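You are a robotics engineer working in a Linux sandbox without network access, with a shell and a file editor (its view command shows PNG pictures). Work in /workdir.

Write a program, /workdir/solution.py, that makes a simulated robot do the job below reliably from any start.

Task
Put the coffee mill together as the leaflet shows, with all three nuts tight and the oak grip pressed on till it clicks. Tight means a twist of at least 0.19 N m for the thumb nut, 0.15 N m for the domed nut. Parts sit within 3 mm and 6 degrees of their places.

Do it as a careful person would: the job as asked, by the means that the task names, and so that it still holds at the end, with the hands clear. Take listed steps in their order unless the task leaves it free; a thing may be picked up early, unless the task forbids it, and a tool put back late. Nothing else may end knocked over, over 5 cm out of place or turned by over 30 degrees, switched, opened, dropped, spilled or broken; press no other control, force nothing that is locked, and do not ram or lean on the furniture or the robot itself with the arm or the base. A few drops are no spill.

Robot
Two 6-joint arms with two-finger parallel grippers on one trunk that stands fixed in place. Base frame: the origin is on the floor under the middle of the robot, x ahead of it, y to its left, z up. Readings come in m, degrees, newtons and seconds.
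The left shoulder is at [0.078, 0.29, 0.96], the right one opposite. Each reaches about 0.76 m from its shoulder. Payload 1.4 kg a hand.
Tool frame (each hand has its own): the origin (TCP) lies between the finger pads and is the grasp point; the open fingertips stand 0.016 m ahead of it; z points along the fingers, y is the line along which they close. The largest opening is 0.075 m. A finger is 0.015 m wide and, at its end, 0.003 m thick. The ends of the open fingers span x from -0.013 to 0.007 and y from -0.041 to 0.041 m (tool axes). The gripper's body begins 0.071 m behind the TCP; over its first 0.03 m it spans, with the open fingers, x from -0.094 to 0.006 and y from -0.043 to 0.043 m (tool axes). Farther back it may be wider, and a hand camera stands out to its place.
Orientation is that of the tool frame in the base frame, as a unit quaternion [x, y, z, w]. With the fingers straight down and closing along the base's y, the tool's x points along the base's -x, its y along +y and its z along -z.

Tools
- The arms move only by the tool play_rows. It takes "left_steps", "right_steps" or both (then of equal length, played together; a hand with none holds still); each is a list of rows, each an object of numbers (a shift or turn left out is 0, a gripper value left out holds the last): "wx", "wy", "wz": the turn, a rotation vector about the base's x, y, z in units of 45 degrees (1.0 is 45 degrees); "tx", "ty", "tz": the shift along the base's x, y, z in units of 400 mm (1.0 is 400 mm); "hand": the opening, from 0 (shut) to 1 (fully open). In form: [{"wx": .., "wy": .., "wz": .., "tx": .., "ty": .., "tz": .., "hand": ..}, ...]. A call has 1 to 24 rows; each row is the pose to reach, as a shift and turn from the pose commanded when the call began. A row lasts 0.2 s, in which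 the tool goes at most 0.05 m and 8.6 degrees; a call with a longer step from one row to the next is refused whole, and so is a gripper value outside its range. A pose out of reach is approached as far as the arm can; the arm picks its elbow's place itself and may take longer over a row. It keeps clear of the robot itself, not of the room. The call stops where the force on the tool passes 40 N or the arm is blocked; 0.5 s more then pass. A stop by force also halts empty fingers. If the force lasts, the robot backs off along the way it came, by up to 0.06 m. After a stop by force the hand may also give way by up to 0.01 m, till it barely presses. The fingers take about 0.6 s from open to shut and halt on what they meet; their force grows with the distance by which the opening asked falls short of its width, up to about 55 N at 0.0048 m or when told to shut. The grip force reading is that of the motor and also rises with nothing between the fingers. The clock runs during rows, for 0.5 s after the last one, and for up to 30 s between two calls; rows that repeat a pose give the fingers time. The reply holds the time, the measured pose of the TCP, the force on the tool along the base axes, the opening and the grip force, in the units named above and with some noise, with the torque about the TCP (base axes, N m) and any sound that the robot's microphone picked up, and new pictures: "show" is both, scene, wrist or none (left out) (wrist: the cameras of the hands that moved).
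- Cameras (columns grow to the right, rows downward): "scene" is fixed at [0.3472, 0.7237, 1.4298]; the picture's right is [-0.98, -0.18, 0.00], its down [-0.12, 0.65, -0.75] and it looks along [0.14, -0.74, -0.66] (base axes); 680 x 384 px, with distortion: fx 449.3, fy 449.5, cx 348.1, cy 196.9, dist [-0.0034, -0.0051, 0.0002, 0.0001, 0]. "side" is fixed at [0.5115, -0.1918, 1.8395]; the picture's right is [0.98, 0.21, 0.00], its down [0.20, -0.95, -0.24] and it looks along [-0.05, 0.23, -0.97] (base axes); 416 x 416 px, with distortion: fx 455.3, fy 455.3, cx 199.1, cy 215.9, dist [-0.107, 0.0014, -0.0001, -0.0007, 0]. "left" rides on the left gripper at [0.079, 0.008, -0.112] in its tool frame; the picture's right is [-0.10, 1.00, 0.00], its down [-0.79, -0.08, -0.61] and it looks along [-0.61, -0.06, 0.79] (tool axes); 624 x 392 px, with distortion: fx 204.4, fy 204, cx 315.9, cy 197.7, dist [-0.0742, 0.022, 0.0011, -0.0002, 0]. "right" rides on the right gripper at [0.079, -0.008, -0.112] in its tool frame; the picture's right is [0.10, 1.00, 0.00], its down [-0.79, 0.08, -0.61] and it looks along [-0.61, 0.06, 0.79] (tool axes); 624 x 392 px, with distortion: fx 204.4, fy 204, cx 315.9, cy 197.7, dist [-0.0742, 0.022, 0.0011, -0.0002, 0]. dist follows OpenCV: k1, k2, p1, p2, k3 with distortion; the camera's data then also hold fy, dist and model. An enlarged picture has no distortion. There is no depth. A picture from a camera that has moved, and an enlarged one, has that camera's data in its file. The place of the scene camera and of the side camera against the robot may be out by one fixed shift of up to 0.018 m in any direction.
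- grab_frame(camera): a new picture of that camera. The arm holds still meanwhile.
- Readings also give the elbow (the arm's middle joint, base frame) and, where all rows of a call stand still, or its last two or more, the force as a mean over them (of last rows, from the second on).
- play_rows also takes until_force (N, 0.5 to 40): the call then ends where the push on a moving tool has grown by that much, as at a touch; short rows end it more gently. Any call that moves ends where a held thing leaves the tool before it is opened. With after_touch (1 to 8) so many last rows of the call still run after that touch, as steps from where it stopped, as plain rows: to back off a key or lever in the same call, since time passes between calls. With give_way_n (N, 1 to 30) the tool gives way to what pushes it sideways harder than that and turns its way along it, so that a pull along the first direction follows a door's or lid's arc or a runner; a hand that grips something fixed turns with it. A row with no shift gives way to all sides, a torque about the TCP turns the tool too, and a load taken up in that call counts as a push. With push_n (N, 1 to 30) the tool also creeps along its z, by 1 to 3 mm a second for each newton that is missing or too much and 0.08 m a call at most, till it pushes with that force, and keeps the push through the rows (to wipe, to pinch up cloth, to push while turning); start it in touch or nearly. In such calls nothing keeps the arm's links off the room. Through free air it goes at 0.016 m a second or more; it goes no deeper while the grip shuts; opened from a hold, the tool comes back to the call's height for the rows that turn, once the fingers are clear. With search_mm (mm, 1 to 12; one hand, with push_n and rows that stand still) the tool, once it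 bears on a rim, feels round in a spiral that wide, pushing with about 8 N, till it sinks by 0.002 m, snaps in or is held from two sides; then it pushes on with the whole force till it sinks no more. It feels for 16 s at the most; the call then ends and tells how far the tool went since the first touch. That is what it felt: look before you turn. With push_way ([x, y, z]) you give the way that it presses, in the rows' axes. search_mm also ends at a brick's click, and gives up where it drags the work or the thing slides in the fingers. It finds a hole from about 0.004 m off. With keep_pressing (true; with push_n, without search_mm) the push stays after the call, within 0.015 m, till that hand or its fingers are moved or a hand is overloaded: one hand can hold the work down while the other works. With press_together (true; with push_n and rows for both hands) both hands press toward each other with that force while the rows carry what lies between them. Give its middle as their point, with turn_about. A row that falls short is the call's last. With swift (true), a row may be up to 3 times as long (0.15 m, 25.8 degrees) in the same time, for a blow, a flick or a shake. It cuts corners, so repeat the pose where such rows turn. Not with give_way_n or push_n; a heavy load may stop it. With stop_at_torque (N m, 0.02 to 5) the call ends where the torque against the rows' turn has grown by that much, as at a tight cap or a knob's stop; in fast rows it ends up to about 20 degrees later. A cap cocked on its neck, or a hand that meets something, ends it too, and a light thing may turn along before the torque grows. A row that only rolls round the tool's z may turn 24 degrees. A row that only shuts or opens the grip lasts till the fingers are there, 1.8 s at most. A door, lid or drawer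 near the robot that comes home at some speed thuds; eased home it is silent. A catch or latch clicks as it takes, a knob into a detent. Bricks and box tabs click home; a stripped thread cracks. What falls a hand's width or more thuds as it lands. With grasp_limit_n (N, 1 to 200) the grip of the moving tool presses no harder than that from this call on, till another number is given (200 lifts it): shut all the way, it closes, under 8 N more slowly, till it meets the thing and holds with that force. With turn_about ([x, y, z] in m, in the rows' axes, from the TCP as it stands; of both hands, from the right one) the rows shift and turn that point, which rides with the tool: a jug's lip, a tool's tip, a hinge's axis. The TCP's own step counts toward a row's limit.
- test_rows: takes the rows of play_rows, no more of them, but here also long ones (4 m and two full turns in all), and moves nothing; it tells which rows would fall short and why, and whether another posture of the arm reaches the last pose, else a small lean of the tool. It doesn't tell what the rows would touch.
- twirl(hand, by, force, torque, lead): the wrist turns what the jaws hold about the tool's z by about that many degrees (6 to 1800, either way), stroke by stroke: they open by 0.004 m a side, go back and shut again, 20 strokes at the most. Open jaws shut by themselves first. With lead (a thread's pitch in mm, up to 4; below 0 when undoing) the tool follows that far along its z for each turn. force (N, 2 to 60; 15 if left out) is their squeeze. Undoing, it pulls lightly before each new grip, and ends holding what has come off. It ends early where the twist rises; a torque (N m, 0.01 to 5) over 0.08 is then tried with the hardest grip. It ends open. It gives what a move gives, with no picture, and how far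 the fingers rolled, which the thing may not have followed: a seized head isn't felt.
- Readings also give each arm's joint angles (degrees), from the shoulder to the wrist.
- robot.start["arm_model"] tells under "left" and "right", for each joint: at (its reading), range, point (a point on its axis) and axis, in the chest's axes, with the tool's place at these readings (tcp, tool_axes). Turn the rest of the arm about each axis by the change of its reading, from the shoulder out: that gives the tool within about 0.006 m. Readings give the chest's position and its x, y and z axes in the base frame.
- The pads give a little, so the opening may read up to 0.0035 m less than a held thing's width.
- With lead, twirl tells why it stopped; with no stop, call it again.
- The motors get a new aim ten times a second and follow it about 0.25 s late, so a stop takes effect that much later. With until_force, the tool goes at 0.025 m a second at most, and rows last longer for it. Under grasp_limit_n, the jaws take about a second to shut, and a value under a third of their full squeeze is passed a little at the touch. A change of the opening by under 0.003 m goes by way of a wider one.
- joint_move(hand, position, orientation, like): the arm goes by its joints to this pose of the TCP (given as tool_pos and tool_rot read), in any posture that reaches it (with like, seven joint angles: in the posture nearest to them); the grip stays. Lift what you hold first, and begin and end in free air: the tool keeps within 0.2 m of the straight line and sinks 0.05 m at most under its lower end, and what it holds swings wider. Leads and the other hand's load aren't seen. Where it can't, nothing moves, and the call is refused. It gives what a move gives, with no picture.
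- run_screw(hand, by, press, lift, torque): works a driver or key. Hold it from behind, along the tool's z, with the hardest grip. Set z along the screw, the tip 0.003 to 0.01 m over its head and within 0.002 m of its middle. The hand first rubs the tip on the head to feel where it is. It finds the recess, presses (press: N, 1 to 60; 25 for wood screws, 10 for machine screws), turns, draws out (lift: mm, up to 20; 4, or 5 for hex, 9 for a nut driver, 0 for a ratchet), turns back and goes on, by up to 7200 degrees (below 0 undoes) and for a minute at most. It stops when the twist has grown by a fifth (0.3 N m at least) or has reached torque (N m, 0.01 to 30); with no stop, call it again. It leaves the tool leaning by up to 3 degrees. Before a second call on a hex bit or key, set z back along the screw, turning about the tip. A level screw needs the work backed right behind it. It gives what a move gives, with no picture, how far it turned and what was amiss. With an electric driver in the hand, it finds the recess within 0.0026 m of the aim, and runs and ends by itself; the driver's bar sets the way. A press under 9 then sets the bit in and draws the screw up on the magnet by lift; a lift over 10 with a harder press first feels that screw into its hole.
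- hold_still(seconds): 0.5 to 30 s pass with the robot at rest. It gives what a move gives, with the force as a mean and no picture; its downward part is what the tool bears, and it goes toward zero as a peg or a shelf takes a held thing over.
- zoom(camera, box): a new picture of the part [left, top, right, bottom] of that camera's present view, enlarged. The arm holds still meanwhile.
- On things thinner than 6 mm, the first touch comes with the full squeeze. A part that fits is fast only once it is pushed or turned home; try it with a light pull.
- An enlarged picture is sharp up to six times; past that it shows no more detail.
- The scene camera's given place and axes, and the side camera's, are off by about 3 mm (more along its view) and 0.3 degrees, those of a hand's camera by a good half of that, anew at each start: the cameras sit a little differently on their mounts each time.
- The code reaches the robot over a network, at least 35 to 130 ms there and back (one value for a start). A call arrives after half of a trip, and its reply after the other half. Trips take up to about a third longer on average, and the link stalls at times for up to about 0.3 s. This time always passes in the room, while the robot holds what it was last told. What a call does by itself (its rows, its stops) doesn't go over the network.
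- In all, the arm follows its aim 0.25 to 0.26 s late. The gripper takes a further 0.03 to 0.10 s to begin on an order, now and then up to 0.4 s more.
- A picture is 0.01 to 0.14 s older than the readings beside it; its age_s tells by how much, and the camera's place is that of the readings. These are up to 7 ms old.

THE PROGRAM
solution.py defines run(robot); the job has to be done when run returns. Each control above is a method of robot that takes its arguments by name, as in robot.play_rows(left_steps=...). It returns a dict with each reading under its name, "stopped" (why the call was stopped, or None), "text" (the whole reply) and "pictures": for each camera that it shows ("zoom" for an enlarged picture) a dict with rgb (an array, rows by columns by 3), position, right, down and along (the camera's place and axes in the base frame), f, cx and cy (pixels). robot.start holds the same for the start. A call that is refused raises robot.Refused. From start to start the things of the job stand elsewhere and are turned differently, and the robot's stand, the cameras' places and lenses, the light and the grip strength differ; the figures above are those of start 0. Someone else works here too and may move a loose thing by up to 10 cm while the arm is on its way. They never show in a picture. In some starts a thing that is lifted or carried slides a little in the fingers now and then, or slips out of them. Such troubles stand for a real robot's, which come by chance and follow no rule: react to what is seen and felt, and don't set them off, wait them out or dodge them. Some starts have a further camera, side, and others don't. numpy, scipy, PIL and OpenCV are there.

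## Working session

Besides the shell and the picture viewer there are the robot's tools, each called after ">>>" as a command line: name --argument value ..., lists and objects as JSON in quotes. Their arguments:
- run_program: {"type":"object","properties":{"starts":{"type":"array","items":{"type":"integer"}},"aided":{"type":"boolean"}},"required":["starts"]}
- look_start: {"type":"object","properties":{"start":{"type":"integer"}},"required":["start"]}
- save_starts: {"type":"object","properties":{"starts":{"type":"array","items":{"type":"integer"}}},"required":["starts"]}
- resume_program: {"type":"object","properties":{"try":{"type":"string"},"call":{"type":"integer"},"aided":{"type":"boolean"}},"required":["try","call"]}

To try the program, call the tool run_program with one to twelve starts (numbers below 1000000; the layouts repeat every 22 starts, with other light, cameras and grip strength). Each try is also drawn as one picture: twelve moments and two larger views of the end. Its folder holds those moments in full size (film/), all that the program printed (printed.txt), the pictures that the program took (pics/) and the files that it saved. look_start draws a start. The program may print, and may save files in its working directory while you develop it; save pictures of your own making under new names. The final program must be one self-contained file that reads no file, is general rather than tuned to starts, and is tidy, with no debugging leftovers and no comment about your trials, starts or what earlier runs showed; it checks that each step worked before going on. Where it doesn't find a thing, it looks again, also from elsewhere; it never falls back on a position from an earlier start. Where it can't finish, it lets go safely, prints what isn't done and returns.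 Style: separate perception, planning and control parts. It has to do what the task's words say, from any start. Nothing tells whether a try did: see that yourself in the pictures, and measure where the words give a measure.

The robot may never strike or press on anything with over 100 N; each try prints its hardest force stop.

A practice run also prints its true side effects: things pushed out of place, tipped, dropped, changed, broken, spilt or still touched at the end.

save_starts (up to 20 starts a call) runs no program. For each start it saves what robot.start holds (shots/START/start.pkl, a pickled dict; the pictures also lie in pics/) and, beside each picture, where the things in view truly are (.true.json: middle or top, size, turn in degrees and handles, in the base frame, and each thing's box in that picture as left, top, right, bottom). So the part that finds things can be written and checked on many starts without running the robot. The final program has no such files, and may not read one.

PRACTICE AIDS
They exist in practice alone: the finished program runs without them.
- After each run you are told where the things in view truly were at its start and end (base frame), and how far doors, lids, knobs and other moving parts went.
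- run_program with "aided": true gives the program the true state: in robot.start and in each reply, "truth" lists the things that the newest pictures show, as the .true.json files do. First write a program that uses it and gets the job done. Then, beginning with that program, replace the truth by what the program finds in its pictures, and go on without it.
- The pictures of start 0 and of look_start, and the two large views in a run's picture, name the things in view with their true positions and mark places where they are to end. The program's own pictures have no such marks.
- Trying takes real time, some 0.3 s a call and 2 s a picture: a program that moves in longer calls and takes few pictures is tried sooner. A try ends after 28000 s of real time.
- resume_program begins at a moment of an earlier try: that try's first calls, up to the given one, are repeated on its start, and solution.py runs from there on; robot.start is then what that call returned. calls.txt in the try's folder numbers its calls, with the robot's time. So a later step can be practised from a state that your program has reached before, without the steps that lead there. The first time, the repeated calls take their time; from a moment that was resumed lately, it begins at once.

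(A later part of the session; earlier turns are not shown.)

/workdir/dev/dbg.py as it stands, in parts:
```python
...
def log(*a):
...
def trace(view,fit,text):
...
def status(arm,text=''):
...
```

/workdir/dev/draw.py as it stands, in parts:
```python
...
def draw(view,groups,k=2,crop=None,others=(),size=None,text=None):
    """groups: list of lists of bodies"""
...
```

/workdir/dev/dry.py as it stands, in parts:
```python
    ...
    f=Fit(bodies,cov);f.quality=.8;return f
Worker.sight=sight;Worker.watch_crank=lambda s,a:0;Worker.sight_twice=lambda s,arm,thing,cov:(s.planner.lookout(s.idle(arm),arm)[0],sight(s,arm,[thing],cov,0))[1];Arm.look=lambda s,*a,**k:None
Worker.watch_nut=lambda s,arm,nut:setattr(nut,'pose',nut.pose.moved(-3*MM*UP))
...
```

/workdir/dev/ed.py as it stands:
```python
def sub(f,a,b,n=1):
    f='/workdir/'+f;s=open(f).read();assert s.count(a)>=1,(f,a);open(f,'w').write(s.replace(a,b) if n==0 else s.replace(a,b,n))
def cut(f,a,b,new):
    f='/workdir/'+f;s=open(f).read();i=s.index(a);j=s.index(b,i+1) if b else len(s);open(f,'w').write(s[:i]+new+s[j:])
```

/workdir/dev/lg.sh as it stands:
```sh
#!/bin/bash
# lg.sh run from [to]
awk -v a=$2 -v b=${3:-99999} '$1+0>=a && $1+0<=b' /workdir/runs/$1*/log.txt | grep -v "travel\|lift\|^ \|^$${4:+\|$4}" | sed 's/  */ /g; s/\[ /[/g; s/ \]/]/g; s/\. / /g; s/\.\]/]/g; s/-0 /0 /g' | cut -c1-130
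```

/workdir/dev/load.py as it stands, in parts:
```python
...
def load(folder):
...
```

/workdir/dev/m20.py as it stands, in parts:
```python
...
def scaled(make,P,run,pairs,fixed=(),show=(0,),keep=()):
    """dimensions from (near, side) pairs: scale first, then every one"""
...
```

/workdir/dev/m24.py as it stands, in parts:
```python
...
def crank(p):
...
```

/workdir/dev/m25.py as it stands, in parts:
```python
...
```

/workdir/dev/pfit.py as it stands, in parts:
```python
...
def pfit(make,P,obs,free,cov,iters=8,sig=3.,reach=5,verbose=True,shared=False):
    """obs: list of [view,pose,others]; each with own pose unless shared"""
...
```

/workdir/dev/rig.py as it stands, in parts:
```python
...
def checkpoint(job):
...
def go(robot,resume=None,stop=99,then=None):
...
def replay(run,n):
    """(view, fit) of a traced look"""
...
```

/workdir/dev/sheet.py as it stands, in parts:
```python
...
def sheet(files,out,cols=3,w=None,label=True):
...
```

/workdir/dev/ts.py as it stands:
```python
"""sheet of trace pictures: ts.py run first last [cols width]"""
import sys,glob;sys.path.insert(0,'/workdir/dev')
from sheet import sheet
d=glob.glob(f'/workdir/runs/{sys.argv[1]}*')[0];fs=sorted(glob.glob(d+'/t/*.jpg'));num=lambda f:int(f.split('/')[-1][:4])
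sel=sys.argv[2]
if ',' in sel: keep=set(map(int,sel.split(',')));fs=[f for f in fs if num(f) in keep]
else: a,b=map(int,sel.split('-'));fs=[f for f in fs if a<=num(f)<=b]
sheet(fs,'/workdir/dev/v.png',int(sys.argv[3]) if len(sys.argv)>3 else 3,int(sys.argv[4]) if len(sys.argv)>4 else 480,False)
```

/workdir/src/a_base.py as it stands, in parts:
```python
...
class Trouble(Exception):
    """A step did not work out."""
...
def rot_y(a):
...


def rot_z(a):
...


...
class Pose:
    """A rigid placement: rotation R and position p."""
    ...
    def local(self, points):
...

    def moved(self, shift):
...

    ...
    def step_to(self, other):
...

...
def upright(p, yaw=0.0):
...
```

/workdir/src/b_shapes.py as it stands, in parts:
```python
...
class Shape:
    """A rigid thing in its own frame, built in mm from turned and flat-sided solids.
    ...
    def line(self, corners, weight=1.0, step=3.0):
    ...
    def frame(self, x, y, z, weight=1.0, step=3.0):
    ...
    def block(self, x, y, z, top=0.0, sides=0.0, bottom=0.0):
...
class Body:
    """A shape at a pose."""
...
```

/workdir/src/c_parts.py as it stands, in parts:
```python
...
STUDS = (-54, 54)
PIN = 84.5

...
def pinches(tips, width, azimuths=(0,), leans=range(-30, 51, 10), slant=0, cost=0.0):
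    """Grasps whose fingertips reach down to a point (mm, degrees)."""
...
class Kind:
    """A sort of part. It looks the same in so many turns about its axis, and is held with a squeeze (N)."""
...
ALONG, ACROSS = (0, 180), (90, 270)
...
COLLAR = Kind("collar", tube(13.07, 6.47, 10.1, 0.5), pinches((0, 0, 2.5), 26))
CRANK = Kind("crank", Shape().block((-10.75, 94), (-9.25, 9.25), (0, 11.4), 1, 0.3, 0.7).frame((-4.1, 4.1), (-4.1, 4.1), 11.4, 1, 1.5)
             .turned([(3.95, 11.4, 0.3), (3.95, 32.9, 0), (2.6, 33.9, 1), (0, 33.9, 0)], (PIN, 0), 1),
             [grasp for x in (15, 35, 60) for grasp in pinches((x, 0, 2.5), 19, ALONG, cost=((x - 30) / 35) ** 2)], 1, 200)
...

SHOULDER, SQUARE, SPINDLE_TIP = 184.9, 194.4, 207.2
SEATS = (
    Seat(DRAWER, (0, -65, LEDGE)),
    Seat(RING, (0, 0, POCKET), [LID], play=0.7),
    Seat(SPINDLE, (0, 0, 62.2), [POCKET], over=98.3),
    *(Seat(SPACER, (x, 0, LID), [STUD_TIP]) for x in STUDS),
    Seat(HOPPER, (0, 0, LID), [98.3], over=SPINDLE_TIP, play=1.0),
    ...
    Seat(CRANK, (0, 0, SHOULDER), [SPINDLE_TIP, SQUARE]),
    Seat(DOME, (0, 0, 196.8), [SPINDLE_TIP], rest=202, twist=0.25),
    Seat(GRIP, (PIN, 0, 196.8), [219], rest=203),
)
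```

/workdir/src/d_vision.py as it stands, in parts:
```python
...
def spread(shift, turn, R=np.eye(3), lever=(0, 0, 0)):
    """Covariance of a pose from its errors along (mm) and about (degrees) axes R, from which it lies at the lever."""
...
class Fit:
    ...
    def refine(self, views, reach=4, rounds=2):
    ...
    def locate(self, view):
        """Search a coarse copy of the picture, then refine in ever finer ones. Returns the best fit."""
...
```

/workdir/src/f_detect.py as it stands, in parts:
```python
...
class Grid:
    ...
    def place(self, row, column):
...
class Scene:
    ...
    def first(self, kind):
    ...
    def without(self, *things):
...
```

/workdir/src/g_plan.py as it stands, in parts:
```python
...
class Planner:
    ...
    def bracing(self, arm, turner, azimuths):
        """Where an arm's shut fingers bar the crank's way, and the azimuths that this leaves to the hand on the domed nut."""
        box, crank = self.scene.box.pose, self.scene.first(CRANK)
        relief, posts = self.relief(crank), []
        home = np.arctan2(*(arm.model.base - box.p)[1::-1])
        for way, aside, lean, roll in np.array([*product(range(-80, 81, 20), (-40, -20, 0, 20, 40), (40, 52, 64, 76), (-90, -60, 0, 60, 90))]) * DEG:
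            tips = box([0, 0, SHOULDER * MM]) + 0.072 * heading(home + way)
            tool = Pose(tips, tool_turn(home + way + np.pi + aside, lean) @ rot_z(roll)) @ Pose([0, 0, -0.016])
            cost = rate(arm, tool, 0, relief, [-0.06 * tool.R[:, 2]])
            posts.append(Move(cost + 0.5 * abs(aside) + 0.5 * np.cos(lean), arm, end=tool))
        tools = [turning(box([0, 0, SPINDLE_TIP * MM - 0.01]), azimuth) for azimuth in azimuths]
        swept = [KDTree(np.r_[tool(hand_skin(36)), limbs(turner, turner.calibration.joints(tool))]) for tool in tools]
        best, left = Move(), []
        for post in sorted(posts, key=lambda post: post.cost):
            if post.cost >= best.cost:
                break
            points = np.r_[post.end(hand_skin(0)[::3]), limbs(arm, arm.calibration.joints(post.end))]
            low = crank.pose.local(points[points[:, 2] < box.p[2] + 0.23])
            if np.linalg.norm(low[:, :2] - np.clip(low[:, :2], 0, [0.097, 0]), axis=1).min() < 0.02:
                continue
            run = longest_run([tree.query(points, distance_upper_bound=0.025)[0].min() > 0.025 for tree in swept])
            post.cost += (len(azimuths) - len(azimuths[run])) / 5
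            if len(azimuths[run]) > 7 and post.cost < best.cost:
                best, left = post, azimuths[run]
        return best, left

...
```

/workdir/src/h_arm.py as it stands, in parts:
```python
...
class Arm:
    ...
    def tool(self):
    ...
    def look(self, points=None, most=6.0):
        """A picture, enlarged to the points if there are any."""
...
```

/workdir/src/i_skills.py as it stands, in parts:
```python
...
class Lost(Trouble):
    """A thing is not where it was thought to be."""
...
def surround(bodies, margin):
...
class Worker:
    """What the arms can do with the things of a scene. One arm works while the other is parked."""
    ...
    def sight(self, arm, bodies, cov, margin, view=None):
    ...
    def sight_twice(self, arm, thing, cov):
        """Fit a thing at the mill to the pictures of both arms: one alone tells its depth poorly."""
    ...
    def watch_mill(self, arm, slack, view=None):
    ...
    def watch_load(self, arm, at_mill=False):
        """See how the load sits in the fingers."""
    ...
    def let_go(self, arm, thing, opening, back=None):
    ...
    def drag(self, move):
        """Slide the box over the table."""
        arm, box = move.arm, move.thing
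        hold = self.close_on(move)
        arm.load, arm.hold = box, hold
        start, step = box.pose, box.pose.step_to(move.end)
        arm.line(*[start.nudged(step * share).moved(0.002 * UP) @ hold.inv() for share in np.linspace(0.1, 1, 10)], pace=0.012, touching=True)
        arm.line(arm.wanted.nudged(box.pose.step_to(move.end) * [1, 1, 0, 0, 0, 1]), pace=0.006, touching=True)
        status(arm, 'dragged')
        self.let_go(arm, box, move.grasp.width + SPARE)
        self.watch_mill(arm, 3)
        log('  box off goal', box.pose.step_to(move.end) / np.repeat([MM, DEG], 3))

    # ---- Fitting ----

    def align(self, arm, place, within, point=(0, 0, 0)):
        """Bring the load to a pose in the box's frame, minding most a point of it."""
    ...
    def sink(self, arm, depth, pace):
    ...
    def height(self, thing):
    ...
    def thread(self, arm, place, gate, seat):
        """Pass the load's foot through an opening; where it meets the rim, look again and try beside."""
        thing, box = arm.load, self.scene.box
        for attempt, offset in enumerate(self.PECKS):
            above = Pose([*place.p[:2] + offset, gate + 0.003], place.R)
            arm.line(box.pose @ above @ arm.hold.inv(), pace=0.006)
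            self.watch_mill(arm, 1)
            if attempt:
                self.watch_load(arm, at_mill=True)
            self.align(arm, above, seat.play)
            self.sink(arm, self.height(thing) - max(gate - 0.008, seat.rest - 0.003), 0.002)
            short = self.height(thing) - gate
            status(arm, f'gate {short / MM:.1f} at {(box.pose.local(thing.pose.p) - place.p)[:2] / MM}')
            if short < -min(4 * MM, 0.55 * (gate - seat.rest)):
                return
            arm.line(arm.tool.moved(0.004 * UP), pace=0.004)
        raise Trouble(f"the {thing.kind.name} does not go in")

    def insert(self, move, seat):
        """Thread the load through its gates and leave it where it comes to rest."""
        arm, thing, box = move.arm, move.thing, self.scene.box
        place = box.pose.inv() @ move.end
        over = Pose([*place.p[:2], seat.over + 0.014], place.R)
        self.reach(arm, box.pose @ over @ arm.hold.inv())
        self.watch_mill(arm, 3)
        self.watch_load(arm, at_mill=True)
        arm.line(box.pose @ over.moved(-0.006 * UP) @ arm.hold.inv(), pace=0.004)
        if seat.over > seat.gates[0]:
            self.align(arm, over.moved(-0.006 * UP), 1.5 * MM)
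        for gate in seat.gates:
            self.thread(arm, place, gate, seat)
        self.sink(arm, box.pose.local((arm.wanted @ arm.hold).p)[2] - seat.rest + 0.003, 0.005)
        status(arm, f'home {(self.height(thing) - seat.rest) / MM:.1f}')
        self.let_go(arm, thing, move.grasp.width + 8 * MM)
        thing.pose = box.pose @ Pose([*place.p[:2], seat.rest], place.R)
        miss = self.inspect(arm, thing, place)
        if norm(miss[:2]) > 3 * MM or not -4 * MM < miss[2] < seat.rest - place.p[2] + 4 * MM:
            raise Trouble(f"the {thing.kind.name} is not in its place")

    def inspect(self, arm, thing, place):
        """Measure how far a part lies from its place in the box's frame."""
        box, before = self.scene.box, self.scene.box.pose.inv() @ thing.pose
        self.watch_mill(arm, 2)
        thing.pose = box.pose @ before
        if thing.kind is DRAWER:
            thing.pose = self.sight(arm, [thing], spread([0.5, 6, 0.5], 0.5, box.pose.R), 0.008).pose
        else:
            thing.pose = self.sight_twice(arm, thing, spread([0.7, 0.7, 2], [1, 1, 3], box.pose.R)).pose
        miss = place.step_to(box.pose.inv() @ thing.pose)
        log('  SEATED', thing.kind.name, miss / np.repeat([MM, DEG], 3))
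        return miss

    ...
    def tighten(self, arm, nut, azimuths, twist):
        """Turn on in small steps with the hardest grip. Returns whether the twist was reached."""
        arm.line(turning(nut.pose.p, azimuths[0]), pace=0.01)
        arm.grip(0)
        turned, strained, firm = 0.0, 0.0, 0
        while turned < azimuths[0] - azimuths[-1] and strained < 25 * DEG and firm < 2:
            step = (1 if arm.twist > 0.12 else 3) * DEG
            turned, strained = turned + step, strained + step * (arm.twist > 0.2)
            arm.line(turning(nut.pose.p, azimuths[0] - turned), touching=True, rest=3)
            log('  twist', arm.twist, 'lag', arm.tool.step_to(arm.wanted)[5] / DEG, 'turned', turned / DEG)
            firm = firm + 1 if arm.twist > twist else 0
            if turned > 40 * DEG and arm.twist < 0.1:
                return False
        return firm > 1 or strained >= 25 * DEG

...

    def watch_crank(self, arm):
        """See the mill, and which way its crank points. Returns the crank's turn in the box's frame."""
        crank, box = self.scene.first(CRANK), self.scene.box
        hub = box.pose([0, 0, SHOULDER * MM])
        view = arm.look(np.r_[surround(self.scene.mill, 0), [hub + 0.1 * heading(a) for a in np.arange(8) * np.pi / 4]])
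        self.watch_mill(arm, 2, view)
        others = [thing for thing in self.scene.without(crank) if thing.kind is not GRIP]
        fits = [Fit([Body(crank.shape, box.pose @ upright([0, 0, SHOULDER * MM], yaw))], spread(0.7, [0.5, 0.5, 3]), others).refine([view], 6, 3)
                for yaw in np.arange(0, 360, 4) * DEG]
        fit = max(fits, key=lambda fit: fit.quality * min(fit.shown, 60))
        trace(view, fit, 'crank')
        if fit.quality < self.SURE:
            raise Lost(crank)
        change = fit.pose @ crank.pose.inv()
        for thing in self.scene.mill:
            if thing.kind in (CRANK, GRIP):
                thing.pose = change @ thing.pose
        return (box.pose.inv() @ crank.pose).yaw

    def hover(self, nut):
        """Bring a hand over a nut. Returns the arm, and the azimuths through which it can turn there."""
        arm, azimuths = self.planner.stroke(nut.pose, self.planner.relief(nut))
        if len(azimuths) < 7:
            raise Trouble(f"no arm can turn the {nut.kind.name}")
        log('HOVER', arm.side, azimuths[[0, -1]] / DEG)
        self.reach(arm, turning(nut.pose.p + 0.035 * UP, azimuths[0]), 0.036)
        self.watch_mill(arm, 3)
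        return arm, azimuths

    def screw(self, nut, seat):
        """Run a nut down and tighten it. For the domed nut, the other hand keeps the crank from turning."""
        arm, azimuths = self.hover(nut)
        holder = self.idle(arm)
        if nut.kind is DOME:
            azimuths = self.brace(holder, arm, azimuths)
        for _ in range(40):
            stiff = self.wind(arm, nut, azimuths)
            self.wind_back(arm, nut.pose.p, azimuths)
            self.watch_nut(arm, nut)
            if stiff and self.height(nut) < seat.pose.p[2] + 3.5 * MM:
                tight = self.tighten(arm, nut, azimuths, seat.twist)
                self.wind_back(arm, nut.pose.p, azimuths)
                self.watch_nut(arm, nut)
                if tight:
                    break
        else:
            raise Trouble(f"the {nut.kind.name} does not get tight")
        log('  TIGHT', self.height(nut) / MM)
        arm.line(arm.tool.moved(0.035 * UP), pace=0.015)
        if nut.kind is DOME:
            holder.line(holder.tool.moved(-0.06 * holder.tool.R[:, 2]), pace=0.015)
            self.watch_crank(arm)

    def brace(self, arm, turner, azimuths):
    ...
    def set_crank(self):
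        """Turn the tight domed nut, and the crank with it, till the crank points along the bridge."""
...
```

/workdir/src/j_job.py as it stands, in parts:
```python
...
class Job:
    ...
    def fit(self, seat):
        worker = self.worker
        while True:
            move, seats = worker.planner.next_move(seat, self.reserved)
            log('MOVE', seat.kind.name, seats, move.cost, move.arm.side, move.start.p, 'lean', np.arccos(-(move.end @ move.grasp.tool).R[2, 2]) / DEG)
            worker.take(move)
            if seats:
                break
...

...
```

View /workdir/dev/v.png

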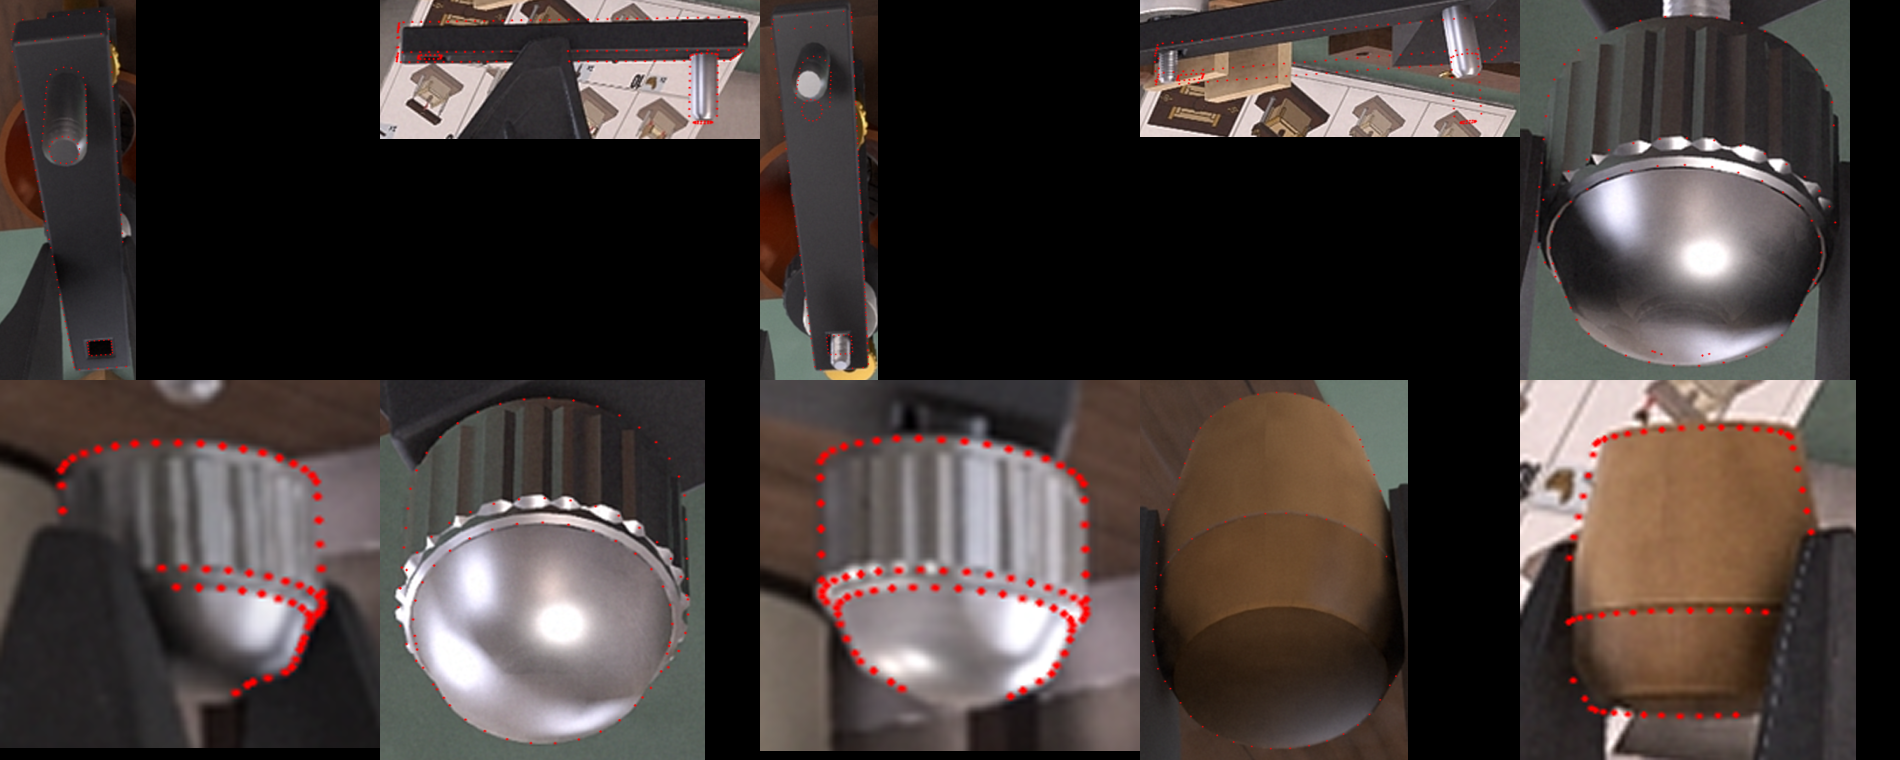

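```bash
cd /workdir; python - <<'E'
import sys;sys.path.insert(0,'dev')
from ed import *
cut('src/c_parts.py','CRANK = Kind','KINDS =','''CRANK = Kind("crank", Shape().block((-11.1, 97), (-9.5, 9.5), (0, 11.5), 1, 0.3, 0.7).frame((-4, 4), (-4, 4), 11.5, 1, 1.5)
             .turned([(4, 11.5, 0.3), (4, 33, 0), (2.65, 34.7, 1), (0, 34.7, 0)], (PIN, 0), 1),
             [grasp for x in (15, 35, 60) for grasp in pinches((x, 0, 2.5), 19, ALONG, cost=((x - 30) / 35) ** 2)], 1, 200)
DOME = Kind("domed nut", Shape().turned([(0, 0, 0), (12.4, 0.3, 0.5), (12.4, 13.5, 0.5), (11.1, 15, 0.7), (10.6, 17, 0), (9.2, 19.8, 0),
                                         (5.6, 22.1, 0), (3, 23, 0), (0, 23.4, 0)], outline=1), pinches((0, 0, 3), 24.8))
GRIP = Kind("oak grip", Shape().turned([(0, 0, 0), (10.5, 0, 0.7), (12.1, 8.3, 0), (13.4, 16.6, 0), (13.4, 23.8, 0.7), (13.3, 30.3, 0),
                                        (10.7, 35.4, 0.7), (0, 36.4, 0)], outline=1), pinches((0, 0, 14), 26.6), squeeze=200)
''')
sub('src/c_parts.py','PIN = 84.5','PIN = 87.3')
sub('src/c_parts.py','SHOULDER, SQUARE, SPINDLE_TIP = 184.9, 194.4, 207.2','SHOULDER, SQUARE, SPINDLE_TIP = 184.5, 194, 206.8')
sub('src/c_parts.py','(0, 0, 62.2)','(0, 0, 61.8)')
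sub('src/c_parts.py','(0, 0, 196.8), [SPINDLE_TIP], rest=202, twist=0.25','(0, 0, 196), [SPINDLE_TIP], rest=201, twist=0.28')
sub('src/c_parts.py','(PIN, 0, 196.8), [219], rest=203','(PIN, 0, 196), [219], rest=203')
sub('src/g_plan.py','tips = box([0, 0, SHOULDER * MM]) +','tips = box([0, 0, SHOULDER * MM - 0.004]) +')
sub('src/i_skills.py','''            thing.pose = self.sight(arm, [thing], spread([0.5, 6, 0.5], 0.5, box.pose.R), 0.008).pose
        else:
            thing.pose = self.sight_twice(arm, thing, spread([0.7, 0.7, 2], [1, 1, 3], box.pose.R)).pose
''','''            fit = self.sight(arm, [thing], spread([0.5, 6, 0.5], 0.5, box.pose.R), 0.008)
        else:
            fit = self.sight_twice(arm, thing, spread([0.7, 0.7, 2], [1, 5 if thing.kind is CRANK else 1, 3], thing.pose.R))
        if fit.quality < self.SURE:
            raise Lost(thing)
        thing.pose = fit.pose
''')
sub('src/i_skills.py','''        fits = [Fit([Body(crank.shape, box.pose @ upright([0, 0, SHOULDER * MM], yaw))], spread(0.7, [0.5, 0.5, 3]), others).refine([view], 6, 3)
                for yaw in np.arange(0, 360, 4) * DEG]
''','''        seated = Pose([0, 0, SHOULDER * MM], box.pose.R.T @ crank.pose.R)
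        poses = [box.pose @ upright((0, 0, 0), turn) @ seated for turn in np.arange(-within, within, 3) * DEG]
        fits = [Fit([Body(crank.shape, pose)], spread(0.7, [0.5, 1, 3], pose.R), others).refine([view], 6, 3) for pose in poses]
''')
sub('src/i_skills.py','def watch_crank(self, arm):','def watch_crank(self, arm, within=180):')
sub('src/i_skills.py','''            holder.line(holder.tool.moved(-0.06 * holder.tool.R[:, 2]), pace=0.015)
''','''            holder.line(holder.tool.moved(-0.06 * holder.tool.R[:, 2]), pace=0.015)
            self.scene.first(CRANK).pose = self.scene.box.pose @ SEATS[-3].pose
''')
sub('src/i_skills.py','''            step = (1 if arm.twist > 0.12 else 3) * DEG
            turned, strained = turned + step, strained + step * (arm.twist > 0.2)''','''            step = (1.5 if arm.twist > 0.18 else 3) * DEG
            turned, strained = turned + step, strained + step * (arm.twist > 0.23)''')
sub('src/i_skills.py','''        self.watch_mill(arm, 3)
        self.watch_load(arm, at_mill=True)
''','''        self.watch_mill(arm, 3)
        if thing.kind is GRIP:
            self.watch_crank(arm, 12)
            place.p[:2] = over.p[:2] = box.pose.local(self.scene.first(CRANK).pose([PIN * MM, 0, 0.034]))[:2]
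        self.watch_load(arm, at_mill=True)
''')
sub('src/i_skills.py','''        self.let_go(arm, thing, move.grasp.width + 8 * MM)
        thing.pose = box.pose @ Pose([*place.p[:2], seat.rest], place.R)
''','''        if thing.kind is GRIP:
            self.press(arm)
        self.let_go(arm, thing, move.grasp.width + 8 * MM)
        thing.pose = box.pose @ Pose([*place.p[:2], place.p[2] if thing.kind is GRIP else seat.rest], place.R)
''')
sub('src/i_skills.py','''    def inspect(self''','''    def press(self, arm):
        """Press the load down till it clicks."""
        for _ in range(12):
            self.sink(arm, 0.002, 0.002)
            status(arm, f'press {self.height(arm.load) / MM:.1f}')
            if "click" in arm.reply["text"]:
                log(arm.reply["text"])
                return
        raise Trouble(f"the {arm.load.kind.name} does not click")

    def inspect(self''')
sub('src/j_job.py','''        while True:
            move, seats''','''        if seat.kind is GRIP:
            worker.set_crank()
            checkpoint(self)
        while True:
            move, seats''')
sub('dev/dry.py','Worker.watch_crank=lambda s,a:0','Worker.watch_crank=lambda s,a,w=0:0;Worker.press=lambda s,a:0')
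E
cat > solution.py <<'E'
import sys; sys.path[:0]=['/workdir/dev','/workdir/src']
from rig import *
def run(robot): go(robot,('031_start20',1086),stop=17)
E
```

```text
(no output)
```

>>> resume_program --try "031_start20" --call 1086

```text
start 20: the program ran to its end; ended at 1589 s after 81 calls; force stops 0; side effects: mill knob is still touched; picture: runs/032_start20/film.png
truly, at the start (base frame, m): mill box middle [0.423, 0.115, 0.816], turned 133.0 degrees; grounds drawer middle [0.219, 0.134, 0.763], turned -50.0 degrees; ring burr middle [0.291, 0.419, 0.75], turned -33.0 degrees; burr spindle middle [0.65, 0.047, 0.82], turned -60.0 degrees; copper hopper middle [0.398, 0.303, 0.76], turned 36.0 degrees; iron bridge middle [0.589, -0.122, 0.748], turned 6.0 degrees; coil spring middle [0.473, -0.04, 0.748], turned 107.0 degrees; grind wheel middle [0.436, -0.14, 0.746], turned -122.0 degrees; nylon collar middle [0.579, 0.134, 0.745], turned -78.0 degrees; iron crank middle [0.529, 0.002, 0.757], turned -72.0 degrees; long brass spacer middle [0.416, -0.066, 0.761], turned -115.0 degrees; long brass spacer middle [0.478, -0.165, 0.761], turned -149.0 degrees; domed nut middle [0.5, -0.214, 0.751], turned 127.0 degrees; oak grip middle [0.499, 0.245, 0.758], turned 123.0 degrees; thumb nut middle [0.287, 0.056, 0.746], turned 80.0 degrees; thumb nut middle [0.342, -0.07, 0.746], turned -106.0 degrees
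truly, at the end (base frame, m): mill box middle [0.281, 0.087, 0.816], turned 178.0 degrees; grounds drawer middle [0.281, 0.106, 0.777], turned 178.0 degrees; ring burr middle [0.28, 0.085, 0.828], turned -3.0 degrees; burr spindle middle [0.281, 0.085, 0.874], turned -99.0 degrees; copper hopper middle [0.28, 0.085, 0.848], turned 13.0 degrees; iron bridge middle [0.281, 0.085, 0.878], turned -3.0 degrees; coil spring middle [0.281, 0.084, 0.894], turned 132.0 degrees; grind wheel middle [0.281, 0.084, 0.908], turned -88.0 degrees; nylon collar middle [0.281, 0.084, 0.919], turned -101.0 degrees; iron crank middle [0.238, 0.086, 0.942], turned 178.0 degrees; long brass spacer middle [0.334, 0.083, 0.849], turned -106.0 degrees; long brass spacer middle [0.226, 0.087, 0.849], turned -78.0 degrees; domed nut middle [0.28, 0.084, 0.947], turned 87.0 degrees; oak grip middle [0.19, 0.089, 0.981], turned 72.0 degrees; thumb nut middle [0.227, 0.087, 0.888], turned 77.0 degrees; thumb nut middle [0.335, 0.083, 0.888], turned -131.0 degrees
a_base.Trouble: the oak grip does not go in
```

```bash
cd /workdir; dev/lg.sh 032 1086 9999 'see box\|off \|grip:' | head -70; ls runs/032*/*.pkl; ls runs/032*/t | grep jpg | tail -30 | tr '\n' ' '
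```

```text
1086 HOVER left [56.25 -143.75]
1090 see crank q0.68 n117 d [1.4 1.5 -0.3 -1 -0.5 -3.2]
1090 crank at 107.98
1099 see crank q0.62 n120 d [1.4 0.2 -0.3 0.3 -1.8 -0.3]
1099 crank at 5.65
1107 see crank q0.55 n114 d [-0.5 0 -0.7 0.3 -2.1 -1.4]
1107 crank at -1.73
1107 CHECKPOINT 1107 done 16 cpu 6
1107 MOVE oak grip True 0.11 left [0.5 0.25 0.74] lean 9.97
1109 see oak grip q0.62 n79 d [2.9 0 -1.4 -0.3 -0.5 0]
1111 see oak grip q0.57 n75 d [0.4 1 -0.3 -0.2 0 -0]
1113 grip: t1532 short [-0.5 -0.5 -0.2 0 0.1 0.1] F [-1 0 0] open 25.6 
1115 see oak grip q0.58 n68 d [0.6 1.5 -0.6 0.3 0.4 0.1]
1118 see crank q0.51 n130 d [0.9 0.6 -1 -0.6 -0.4 2.1]
1119 see oak grip q0.59 n68 d [0 0 0.2 -0.7 -0.4 0]
1121 see both q0.44 n114 d [-0.8 -1.2 -1.4 0 0.5 -0]
1124 miss [0.06 0.33 -1.33 0.25 0.15 -0.09]
1125 gate -2.7 at [-0.67 0.4]: t1548 short [-0.5 -0.1 -5.3 0.5 0.4 -0.1] F [0 0 3] open 25.6 
1129 see oak grip q0.60 n69 d [0.8 1.2 1.3 0.2 -0.6 0]
1130 see both q0.45 n108 d [-0.6 -0.6 -1 0.4 0.4 0]
1130 miss [-0.62 -0.19 2.29 -0.84 0.21 0.14]
1131 miss [0.74 -0.79 2.3 -0.92 -0.15 -0.18]
1132 miss [0.2 -0.76 2.25 -0.93 0 0.03]
1133 miss [0.1 -0.04 2.18 -0.77 0.02 -0.02]
1134 gate -2.5 at [-0.15 0.36]: t1557 short [-0.1 0.2 -5.5 0.5 0.3 -0] F [0 0 4] open 25.6 
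1138 see oak grip q0.61 n69 d [0.6 0.6 1.1 -0.5 -0.3 0]
1139 see both q0.54 n109 d [-0.4 -0.9 -1.1 0.1 1 0]
1139 miss [-0.58 0.24 -0.27 0.3 -0.32 0.29]
1140 miss [-0.44 0.28 -0.2 0.33 -0.38 -0.04]
1141 gate -2.5 at [1.06 -0.61]: t1564 short [0.5 -1.1 -5.5 0.4 0.1 -0.1] F [-1 0 6] open 25.6 
1145 see oak grip q0.61 n68 d [0.4 0.9 1.1 -0.1 -1 0]
1146 see both q0.46 n108 d [-0.4 -1 -1.4 0.3 0.2 0]
1146 miss [0.1 1.11 2.42 0.06 0.61 -0.3]
1147 miss [1.23 -1.31 2.43 -0.48 0.38 0.01]
1148 miss [0.17 -0.79 2.2 -0.31 0.46 -0.08]
1149 miss [0.2 -0.02 2.07 -0.14 0.48 0.25]
1150 gate -2.6 at [-1.11 1.15]: t1572 short [-0.6 0.1 -5.4 0.5 0.3 -0.1] F [1 0 4] open 25.6 
1154 see oak grip q0.59 n69 d [0.5 1 1.4 -0.2 -0.2 0]
1155 see both q0.50 n109 d [-0.7 -0.8 -1 0 1.1 0]
1155 miss [0.99 1.65 1.52 -0.37 -1.06 0.35]
1156 miss [-0.2 0.95 1.27 -0.56 -0.54 0.04]
1157 miss [0.15 -0.18 1.17 -0.77 -0.61 0.01]
1158 gate -2.4 at [0.42 -1.97]: t1579 short [0.9 -1.2 -5.6 0.6 0.3 -0.1] F [0 -1 4] open 25.6 
1162 see oak grip q0.59 n68 d [0.6 0.9 1.2 -0.1 -1.1 0]
1163 see both q0.56 n112 d [0.4 -0.6 -1.3 1.4 -0.2 0]
1163 miss [-1.8 -0.26 1.79 -1.35 0.94 -0.21]
1164 miss [-0.37 -0.84 -1.43 0.17 0.45 -0.27]
1165 miss [0.11 -0.28 -1.48 0.19 0.5 0.2]
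1166 gate -2.3 at [0.61 -0.64]: t1588 short [0.7 -0.5 -5.7 0.4 0.3 0.1] F [0 0 4] open 25.6 
1167 Traceback (most recent call last):
runs/032_start20/plays.pkl
runs/032_start20/state_1107.pkl
1109_8.jpg 1111_9.jpg 1115_0.jpg 1117_1.jpg 1118_2.jpg 1118_3.jpg 1119_4.jpg 1121_5.jpg 1121_6.jpg 1124_7.jpg 1128_8.jpg 1129_9.jpg 1130_0.jpg 1130_1.jpg 1137_2.jpg 1138_3.jpg 1139_4.jpg 1139_5.jpg 1144_6.jpg 1145_7.jpg 1146_8.jpg 1146_9.jpg 1153_0.jpg 1154_1.jpg 1155_2.jpg 1155_3.jpg 1161_4.jpg 1162_5.jpg 1163_6.jpg 1163_7.jpg 
```

```bash
cd /workdir; python dev/ts.py 032 1099,1118,1129,1130,1139 4 470
```

```text
(no output)
```

View /workdir/dev/v.png

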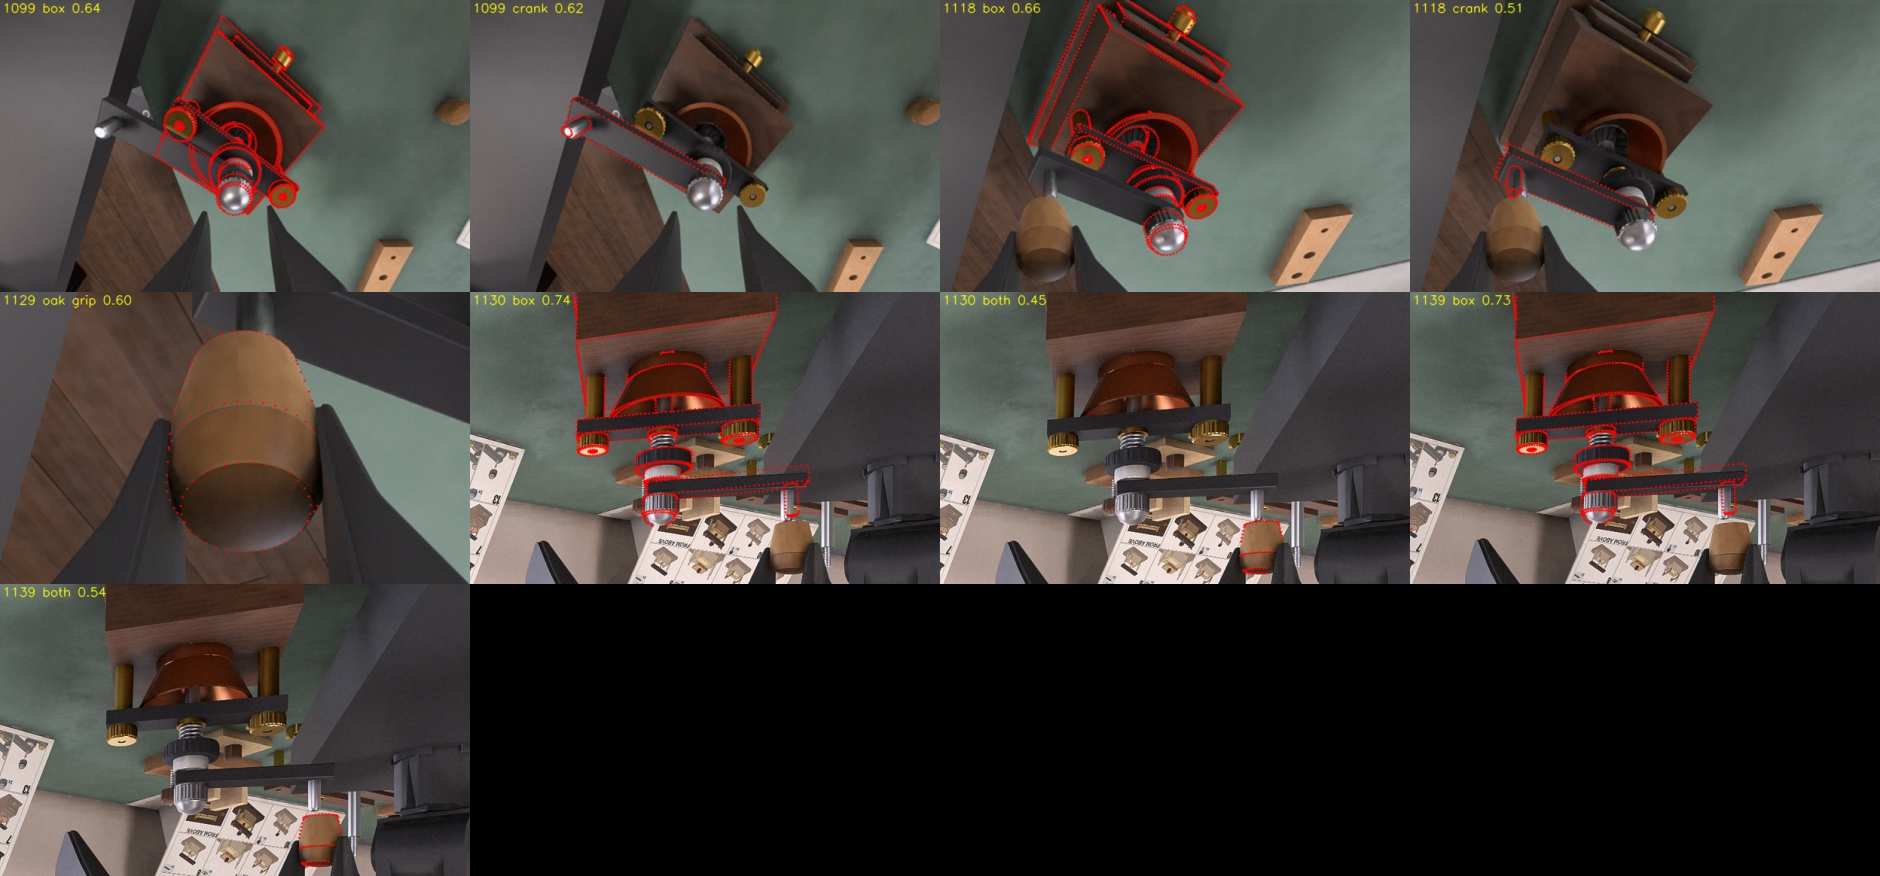

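```bash
cd /workdir/dev; cat > m26.py <<'E'
from m25 import *
def grip(p):
    return Shape().turned([(0,0,0),(p['r0'],0,.7),(p['r1'],8.3,0),(p['r2'],16.6,0),(p['r3'],p['z3'],1),(p['r4'],p['z4'],0),(p['r5'],p['z5'],.7),(0,p['z'],0)],outline=1)
ims=scaled(grip,dict(r0=10.4,r1=12,r2=13.5,r3=13.45,z3=24.2,r4=13.3,z4=30.2,r5=10.8,z5=35.7,z=36.5),'032',[(1119,1121),(1129,1130),(1138,1139),(1162,1163)],show=(1,),keep=('r2',))
# crank
v,f=replay('032',1118)[-1];B=replay('032',1118)[0][1].pose
for n in (1121,1130):
    w,g=replay('032',n)[-1];Bw=[o for o in g.others if o.shape is BOX.shape][0].pose;w.riders=[]
    oth=[o for o in g.others if o.shape is not CRANK.shape]
    T=Fit([Body(CRANK.shape,Bw@Pose([0,0,.1845]))],spread(.7,[.5,.5,2]),oth).locate(w).pose
    o=[[w,T,oth]];Q=pfit(crank,dict(a=11.1,b=97,w=9.5,z=11.5,s=4,r=4,z1=34.7,rt=2.65,x=87.3),o,['b','z','z1','x','r'],spread(.4,[.3,.5,1]),iters=10,reach=6,sig=1.5)
    print(Pose([0,0,.1845]).step_to(Bw.inv()@o[0][1])/np.repeat([MM,DEG],3))
ims.append(draw(w,[[Body(crank(Q),o[0][1])]],3,20,others=oth,size=(900,380)))
sheet(ims[:2],'/workdir/dev/v1.png',2);a=cv2.imread('v1.png');b=ims[2][...,::-1];H=max(len(a),len(b));pad=lambda x:cv2.copyMakeBorder(np.ascontiguousarray(x),0,H-len(x),0,0,0)
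cv2.imwrite('v.png',np.hstack([pad(a),pad(b)]))
E
python m26.py
```

```text
scale 0.990 q 0.74 Q [0.65 0.69]
r0=10.51(0.07) r1=12.12(0.05) r2=13.48(0.06) r3=13.43(0.06) z3=23.66(0.15) r4=13.30(0.10) z4=30.24(0.29) r5=11.00(0.03) z5=34.92(0.14) z=36.14(1.00)
scale 1.000 q 0.82 Q [0.67 0.75]
r0=10.61(0.07) r1=12.22(0.05) r2=13.50(0.06) r3=13.40(0.08) z3=24.03(0.15) r4=13.30(0.12) z4=29.54(0.41) r5=10.97(0.03) z5=35.17(0.13) z=36.51(1.00)
scale 0.995 q 0.80 Q [0.68 0.71]
r0=10.54(0.07) r1=12.15(0.05) r2=13.40(0.07) r3=13.37(0.07) z3=24.10(0.16) r4=13.19(0.12) z4=29.45(0.43) r5=10.86(0.03) z5=35.12(0.15) z=36.32(1.00)
scale 1.005 q 0.85 Q [0.7  0.74]
r0=10.62(0.07) r1=12.23(0.05) r2=13.61(0.06) r3=13.48(0.07) z3=24.33(0.14) r4=13.57(0.09) z4=29.88(0.35) r5=11.10(0.03) z5=35.40(0.12) z=36.69(1.00)
Q [0.85]
b=97.49(0.47) z=11.79(0.10) z1=34.91(0.17) x=87.43(0.30) r=4.07(0.07)
[-1.96  0.22 -2.09  0.86  0.52 -2.45]
Q [0.84]
b=97.38(0.46) z=11.61(0.11) z1=34.73(0.17) x=87.09(0.37) r=4.11(0.07)
[-1.25  0.08 -2.07  0.65  0.76 -3.34]
```

View /workdir/dev/v.png

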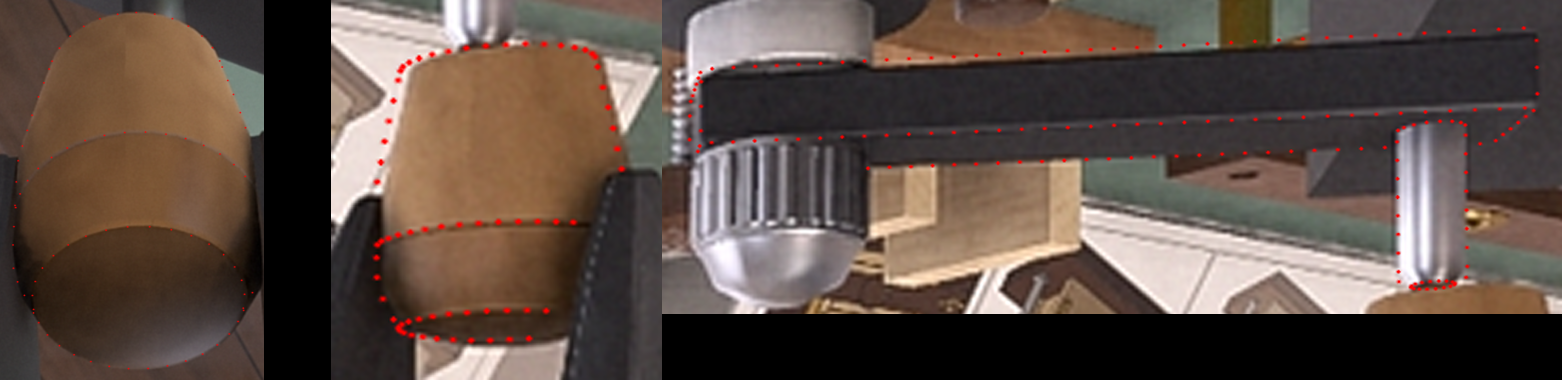

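```bash
cd /workdir; python - <<'E'
import sys;sys.path.insert(0,'dev')
from ed import *
cut('src/c_parts.py','GRIP = Kind','KINDS =','''GRIP = Kind("oak grip", Shape().turned([(0, 0, 0), (10.57, 0, 0.7), (12.18, 8.3, 0), (13.5, 16.6, 0), (13.42, 24, 0.7), (13.3, 29.8, 0),
                                        (10.98, 35.15, 0.7), (0, 36.4, 0)], outline=1), pinches((0, 0, 14), 26.6), squeeze=200)
''')
cut('src/i_skills.py','    def watch_crank','    def hover','''    def crank_at(self, turn, droop=0.0):
        return self.scene.box.pose @ Pose([0, 0, SHOULDER * MM], rot_z(turn) @ rot_y(droop))

    def watch_crank(self, arm):
        """See the mill, and which way its crank points. Returns the crank's turn in the box's frame."""
        crank, box = self.scene.first(CRANK), self.scene.box
        view = arm.look(np.concatenate([surround(self.scene.mill, 0)] + [self.crank_at(a)([[0.1, 0, 0.03]]) for a in range(6)]))
        self.watch_mill(arm, 2, view)
        others = [thing for thing in self.scene.without(crank) if thing.kind is not GRIP]
        fits = [Fit([Body(crank.shape, self.crank_at(turn, droop))], spread(0.7, [0.5, 0.5, 3]), others).refine([view], 6, 3)
                for turn, droop in np.array([*product(range(0, 360, 4), (0, 8))]) * DEG]
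        fit = max(fits, key=lambda fit: fit.quality * min(fit.shown, 60))
        trace(view, fit, 'crank')
        if fit.quality < self.SURE:
            raise Trouble("the crank is not to be seen on the spindle")
        turn = (box.pose.inv() @ fit.pose).yaw
        change = self.crank_at(turn) @ crank.pose.inv()
        for thing in self.scene.mill:
            if thing.kind in (CRANK, GRIP):
                thing.pose = change @ thing.pose
        return turn

    def watch_pin(self, arm):
        """See where the tip of the crank's pin is in the box's frame."""
        crank, box = self.scene.first(CRANK), self.scene.box
        crank.pose = self.crank_at((box.pose.inv() @ crank.pose).yaw)
        fit = self.sight_twice(arm, crank, spread(0.7, [0.5, 0.5, 2]))
        if fit.quality > self.SURE:
            crank.pose = fit.pose
        log('  pin', box.pose.local(crank.pose([PIN * MM, 0, 0.034])) / MM)
        return box.pose.local(crank.pose([PIN * MM, 0, 0.034]))

''')
sub('src/i_skills.py','''        if thing.kind is GRIP:
            self.watch_crank(arm, 12)
            place.p[:2] = over.p[:2] = box.pose.local(self.scene.first(CRANK).pose([PIN * MM, 0, 0.034]))[:2]
''','')
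sub('src/i_skills.py','''            self.watch_mill(arm, 1)
            if attempt:
''','''            self.watch_mill(arm, 1)
            if thing.kind is GRIP:
                place.p[:2] = self.watch_pin(arm)[:2]
                above.p[:2] = place.p[:2] + offset
            if attempt:
''')
sub('src/i_skills.py','''            self.scene.first(CRANK).pose = self.scene.box.pose @ SEATS[-3].pose
''','')
sub('dev/dry.py','Worker.press=','Worker.watch_pin=lambda s,a:SEATS[-1].pose.p;Worker.press=')
E
cat > solution.py <<'E'
import sys; sys.path[:0]=['/workdir/dev','/workdir/src']
from rig import *
def run(robot): go(robot,('032_start20',1107),stop=17)
E
```

```text
(no output)
```

>>> resume_program --try "032_start20" --call 1107

```text
start 20: the program ran to its end; ended at 1571 s after 38 calls; force stops 0; side effects: mill knob is still touched; picture: runs/033_start20/film.png
truly, at the start (base frame, m): mill box middle [0.423, 0.115, 0.816], turned 133.0 degrees; grounds drawer middle [0.219, 0.134, 0.763], turned -50.0 degrees; ring burr middle [0.291, 0.419, 0.75], turned -33.0 degrees; burr spindle middle [0.65, 0.047, 0.82], turned -60.0 degrees; copper hopper middle [0.398, 0.303, 0.76], turned 36.0 degrees; iron bridge middle [0.589, -0.122, 0.748], turned 6.0 degrees; coil spring middle [0.473, -0.04, 0.748], turned 107.0 degrees; grind wheel middle [0.436, -0.14, 0.746], turned -122.0 degrees; nylon collar middle [0.579, 0.134, 0.745], turned -78.0 degrees; iron crank middle [0.529, 0.002, 0.757], turned -72.0 degrees; long brass spacer middle [0.416, -0.066, 0.761], turned -115.0 degrees; long brass spacer middle [0.478, -0.165, 0.761], turned -149.0 degrees; domed nut middle [0.5, -0.214, 0.751], turned 127.0 degrees; oak grip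 middle [0.499, 0.245, 0.758], turned 123.0 degrees; thumb nut middle [0.287, 0.056, 0.746], turned 80.0 degrees; thumb nut middle [0.342, -0.07, 0.746], turned -106.0 degrees
truly, at the end (base frame, m): mill box middle [0.281, 0.087, 0.816], turned 178.0 degrees; grounds drawer middle [0.281, 0.106, 0.777], turned 178.0 degrees; ring burr middle [0.28, 0.085, 0.828], turned -3.0 degrees; burr spindle middle [0.281, 0.085, 0.874], turned -100.0 degrees; copper hopper middle [0.28, 0.085, 0.848], turned 13.0 degrees; iron bridge middle [0.281, 0.085, 0.878], turned -3.0 degrees; coil spring middle [0.281, 0.084, 0.894], turned 132.0 degrees; grind wheel middle [0.281, 0.084, 0.908], turned -88.0 degrees; nylon collar middle [0.281, 0.084, 0.919], turned -101.0 degrees; iron crank middle [0.238, 0.087, 0.942], turned 176.0 degrees; long brass spacer middle [0.334, 0.083, 0.849], turned -106.0 degrees; long brass spacer middle [0.227, 0.087, 0.849], turned -78.0 degrees; domed nut middle [0.28, 0.084, 0.947], turned 86.0 degrees; oak grip middle [0.195, 0.09, 0.954], turned 72.0 degrees; thumb nut middle [0.227, 0.087, 0.888], turned 77.0 degrees; thumb nut middle [0.335, 0.083, 0.888], turned -131.0 degrees
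a_base.Trouble: the oak grip does not click
```

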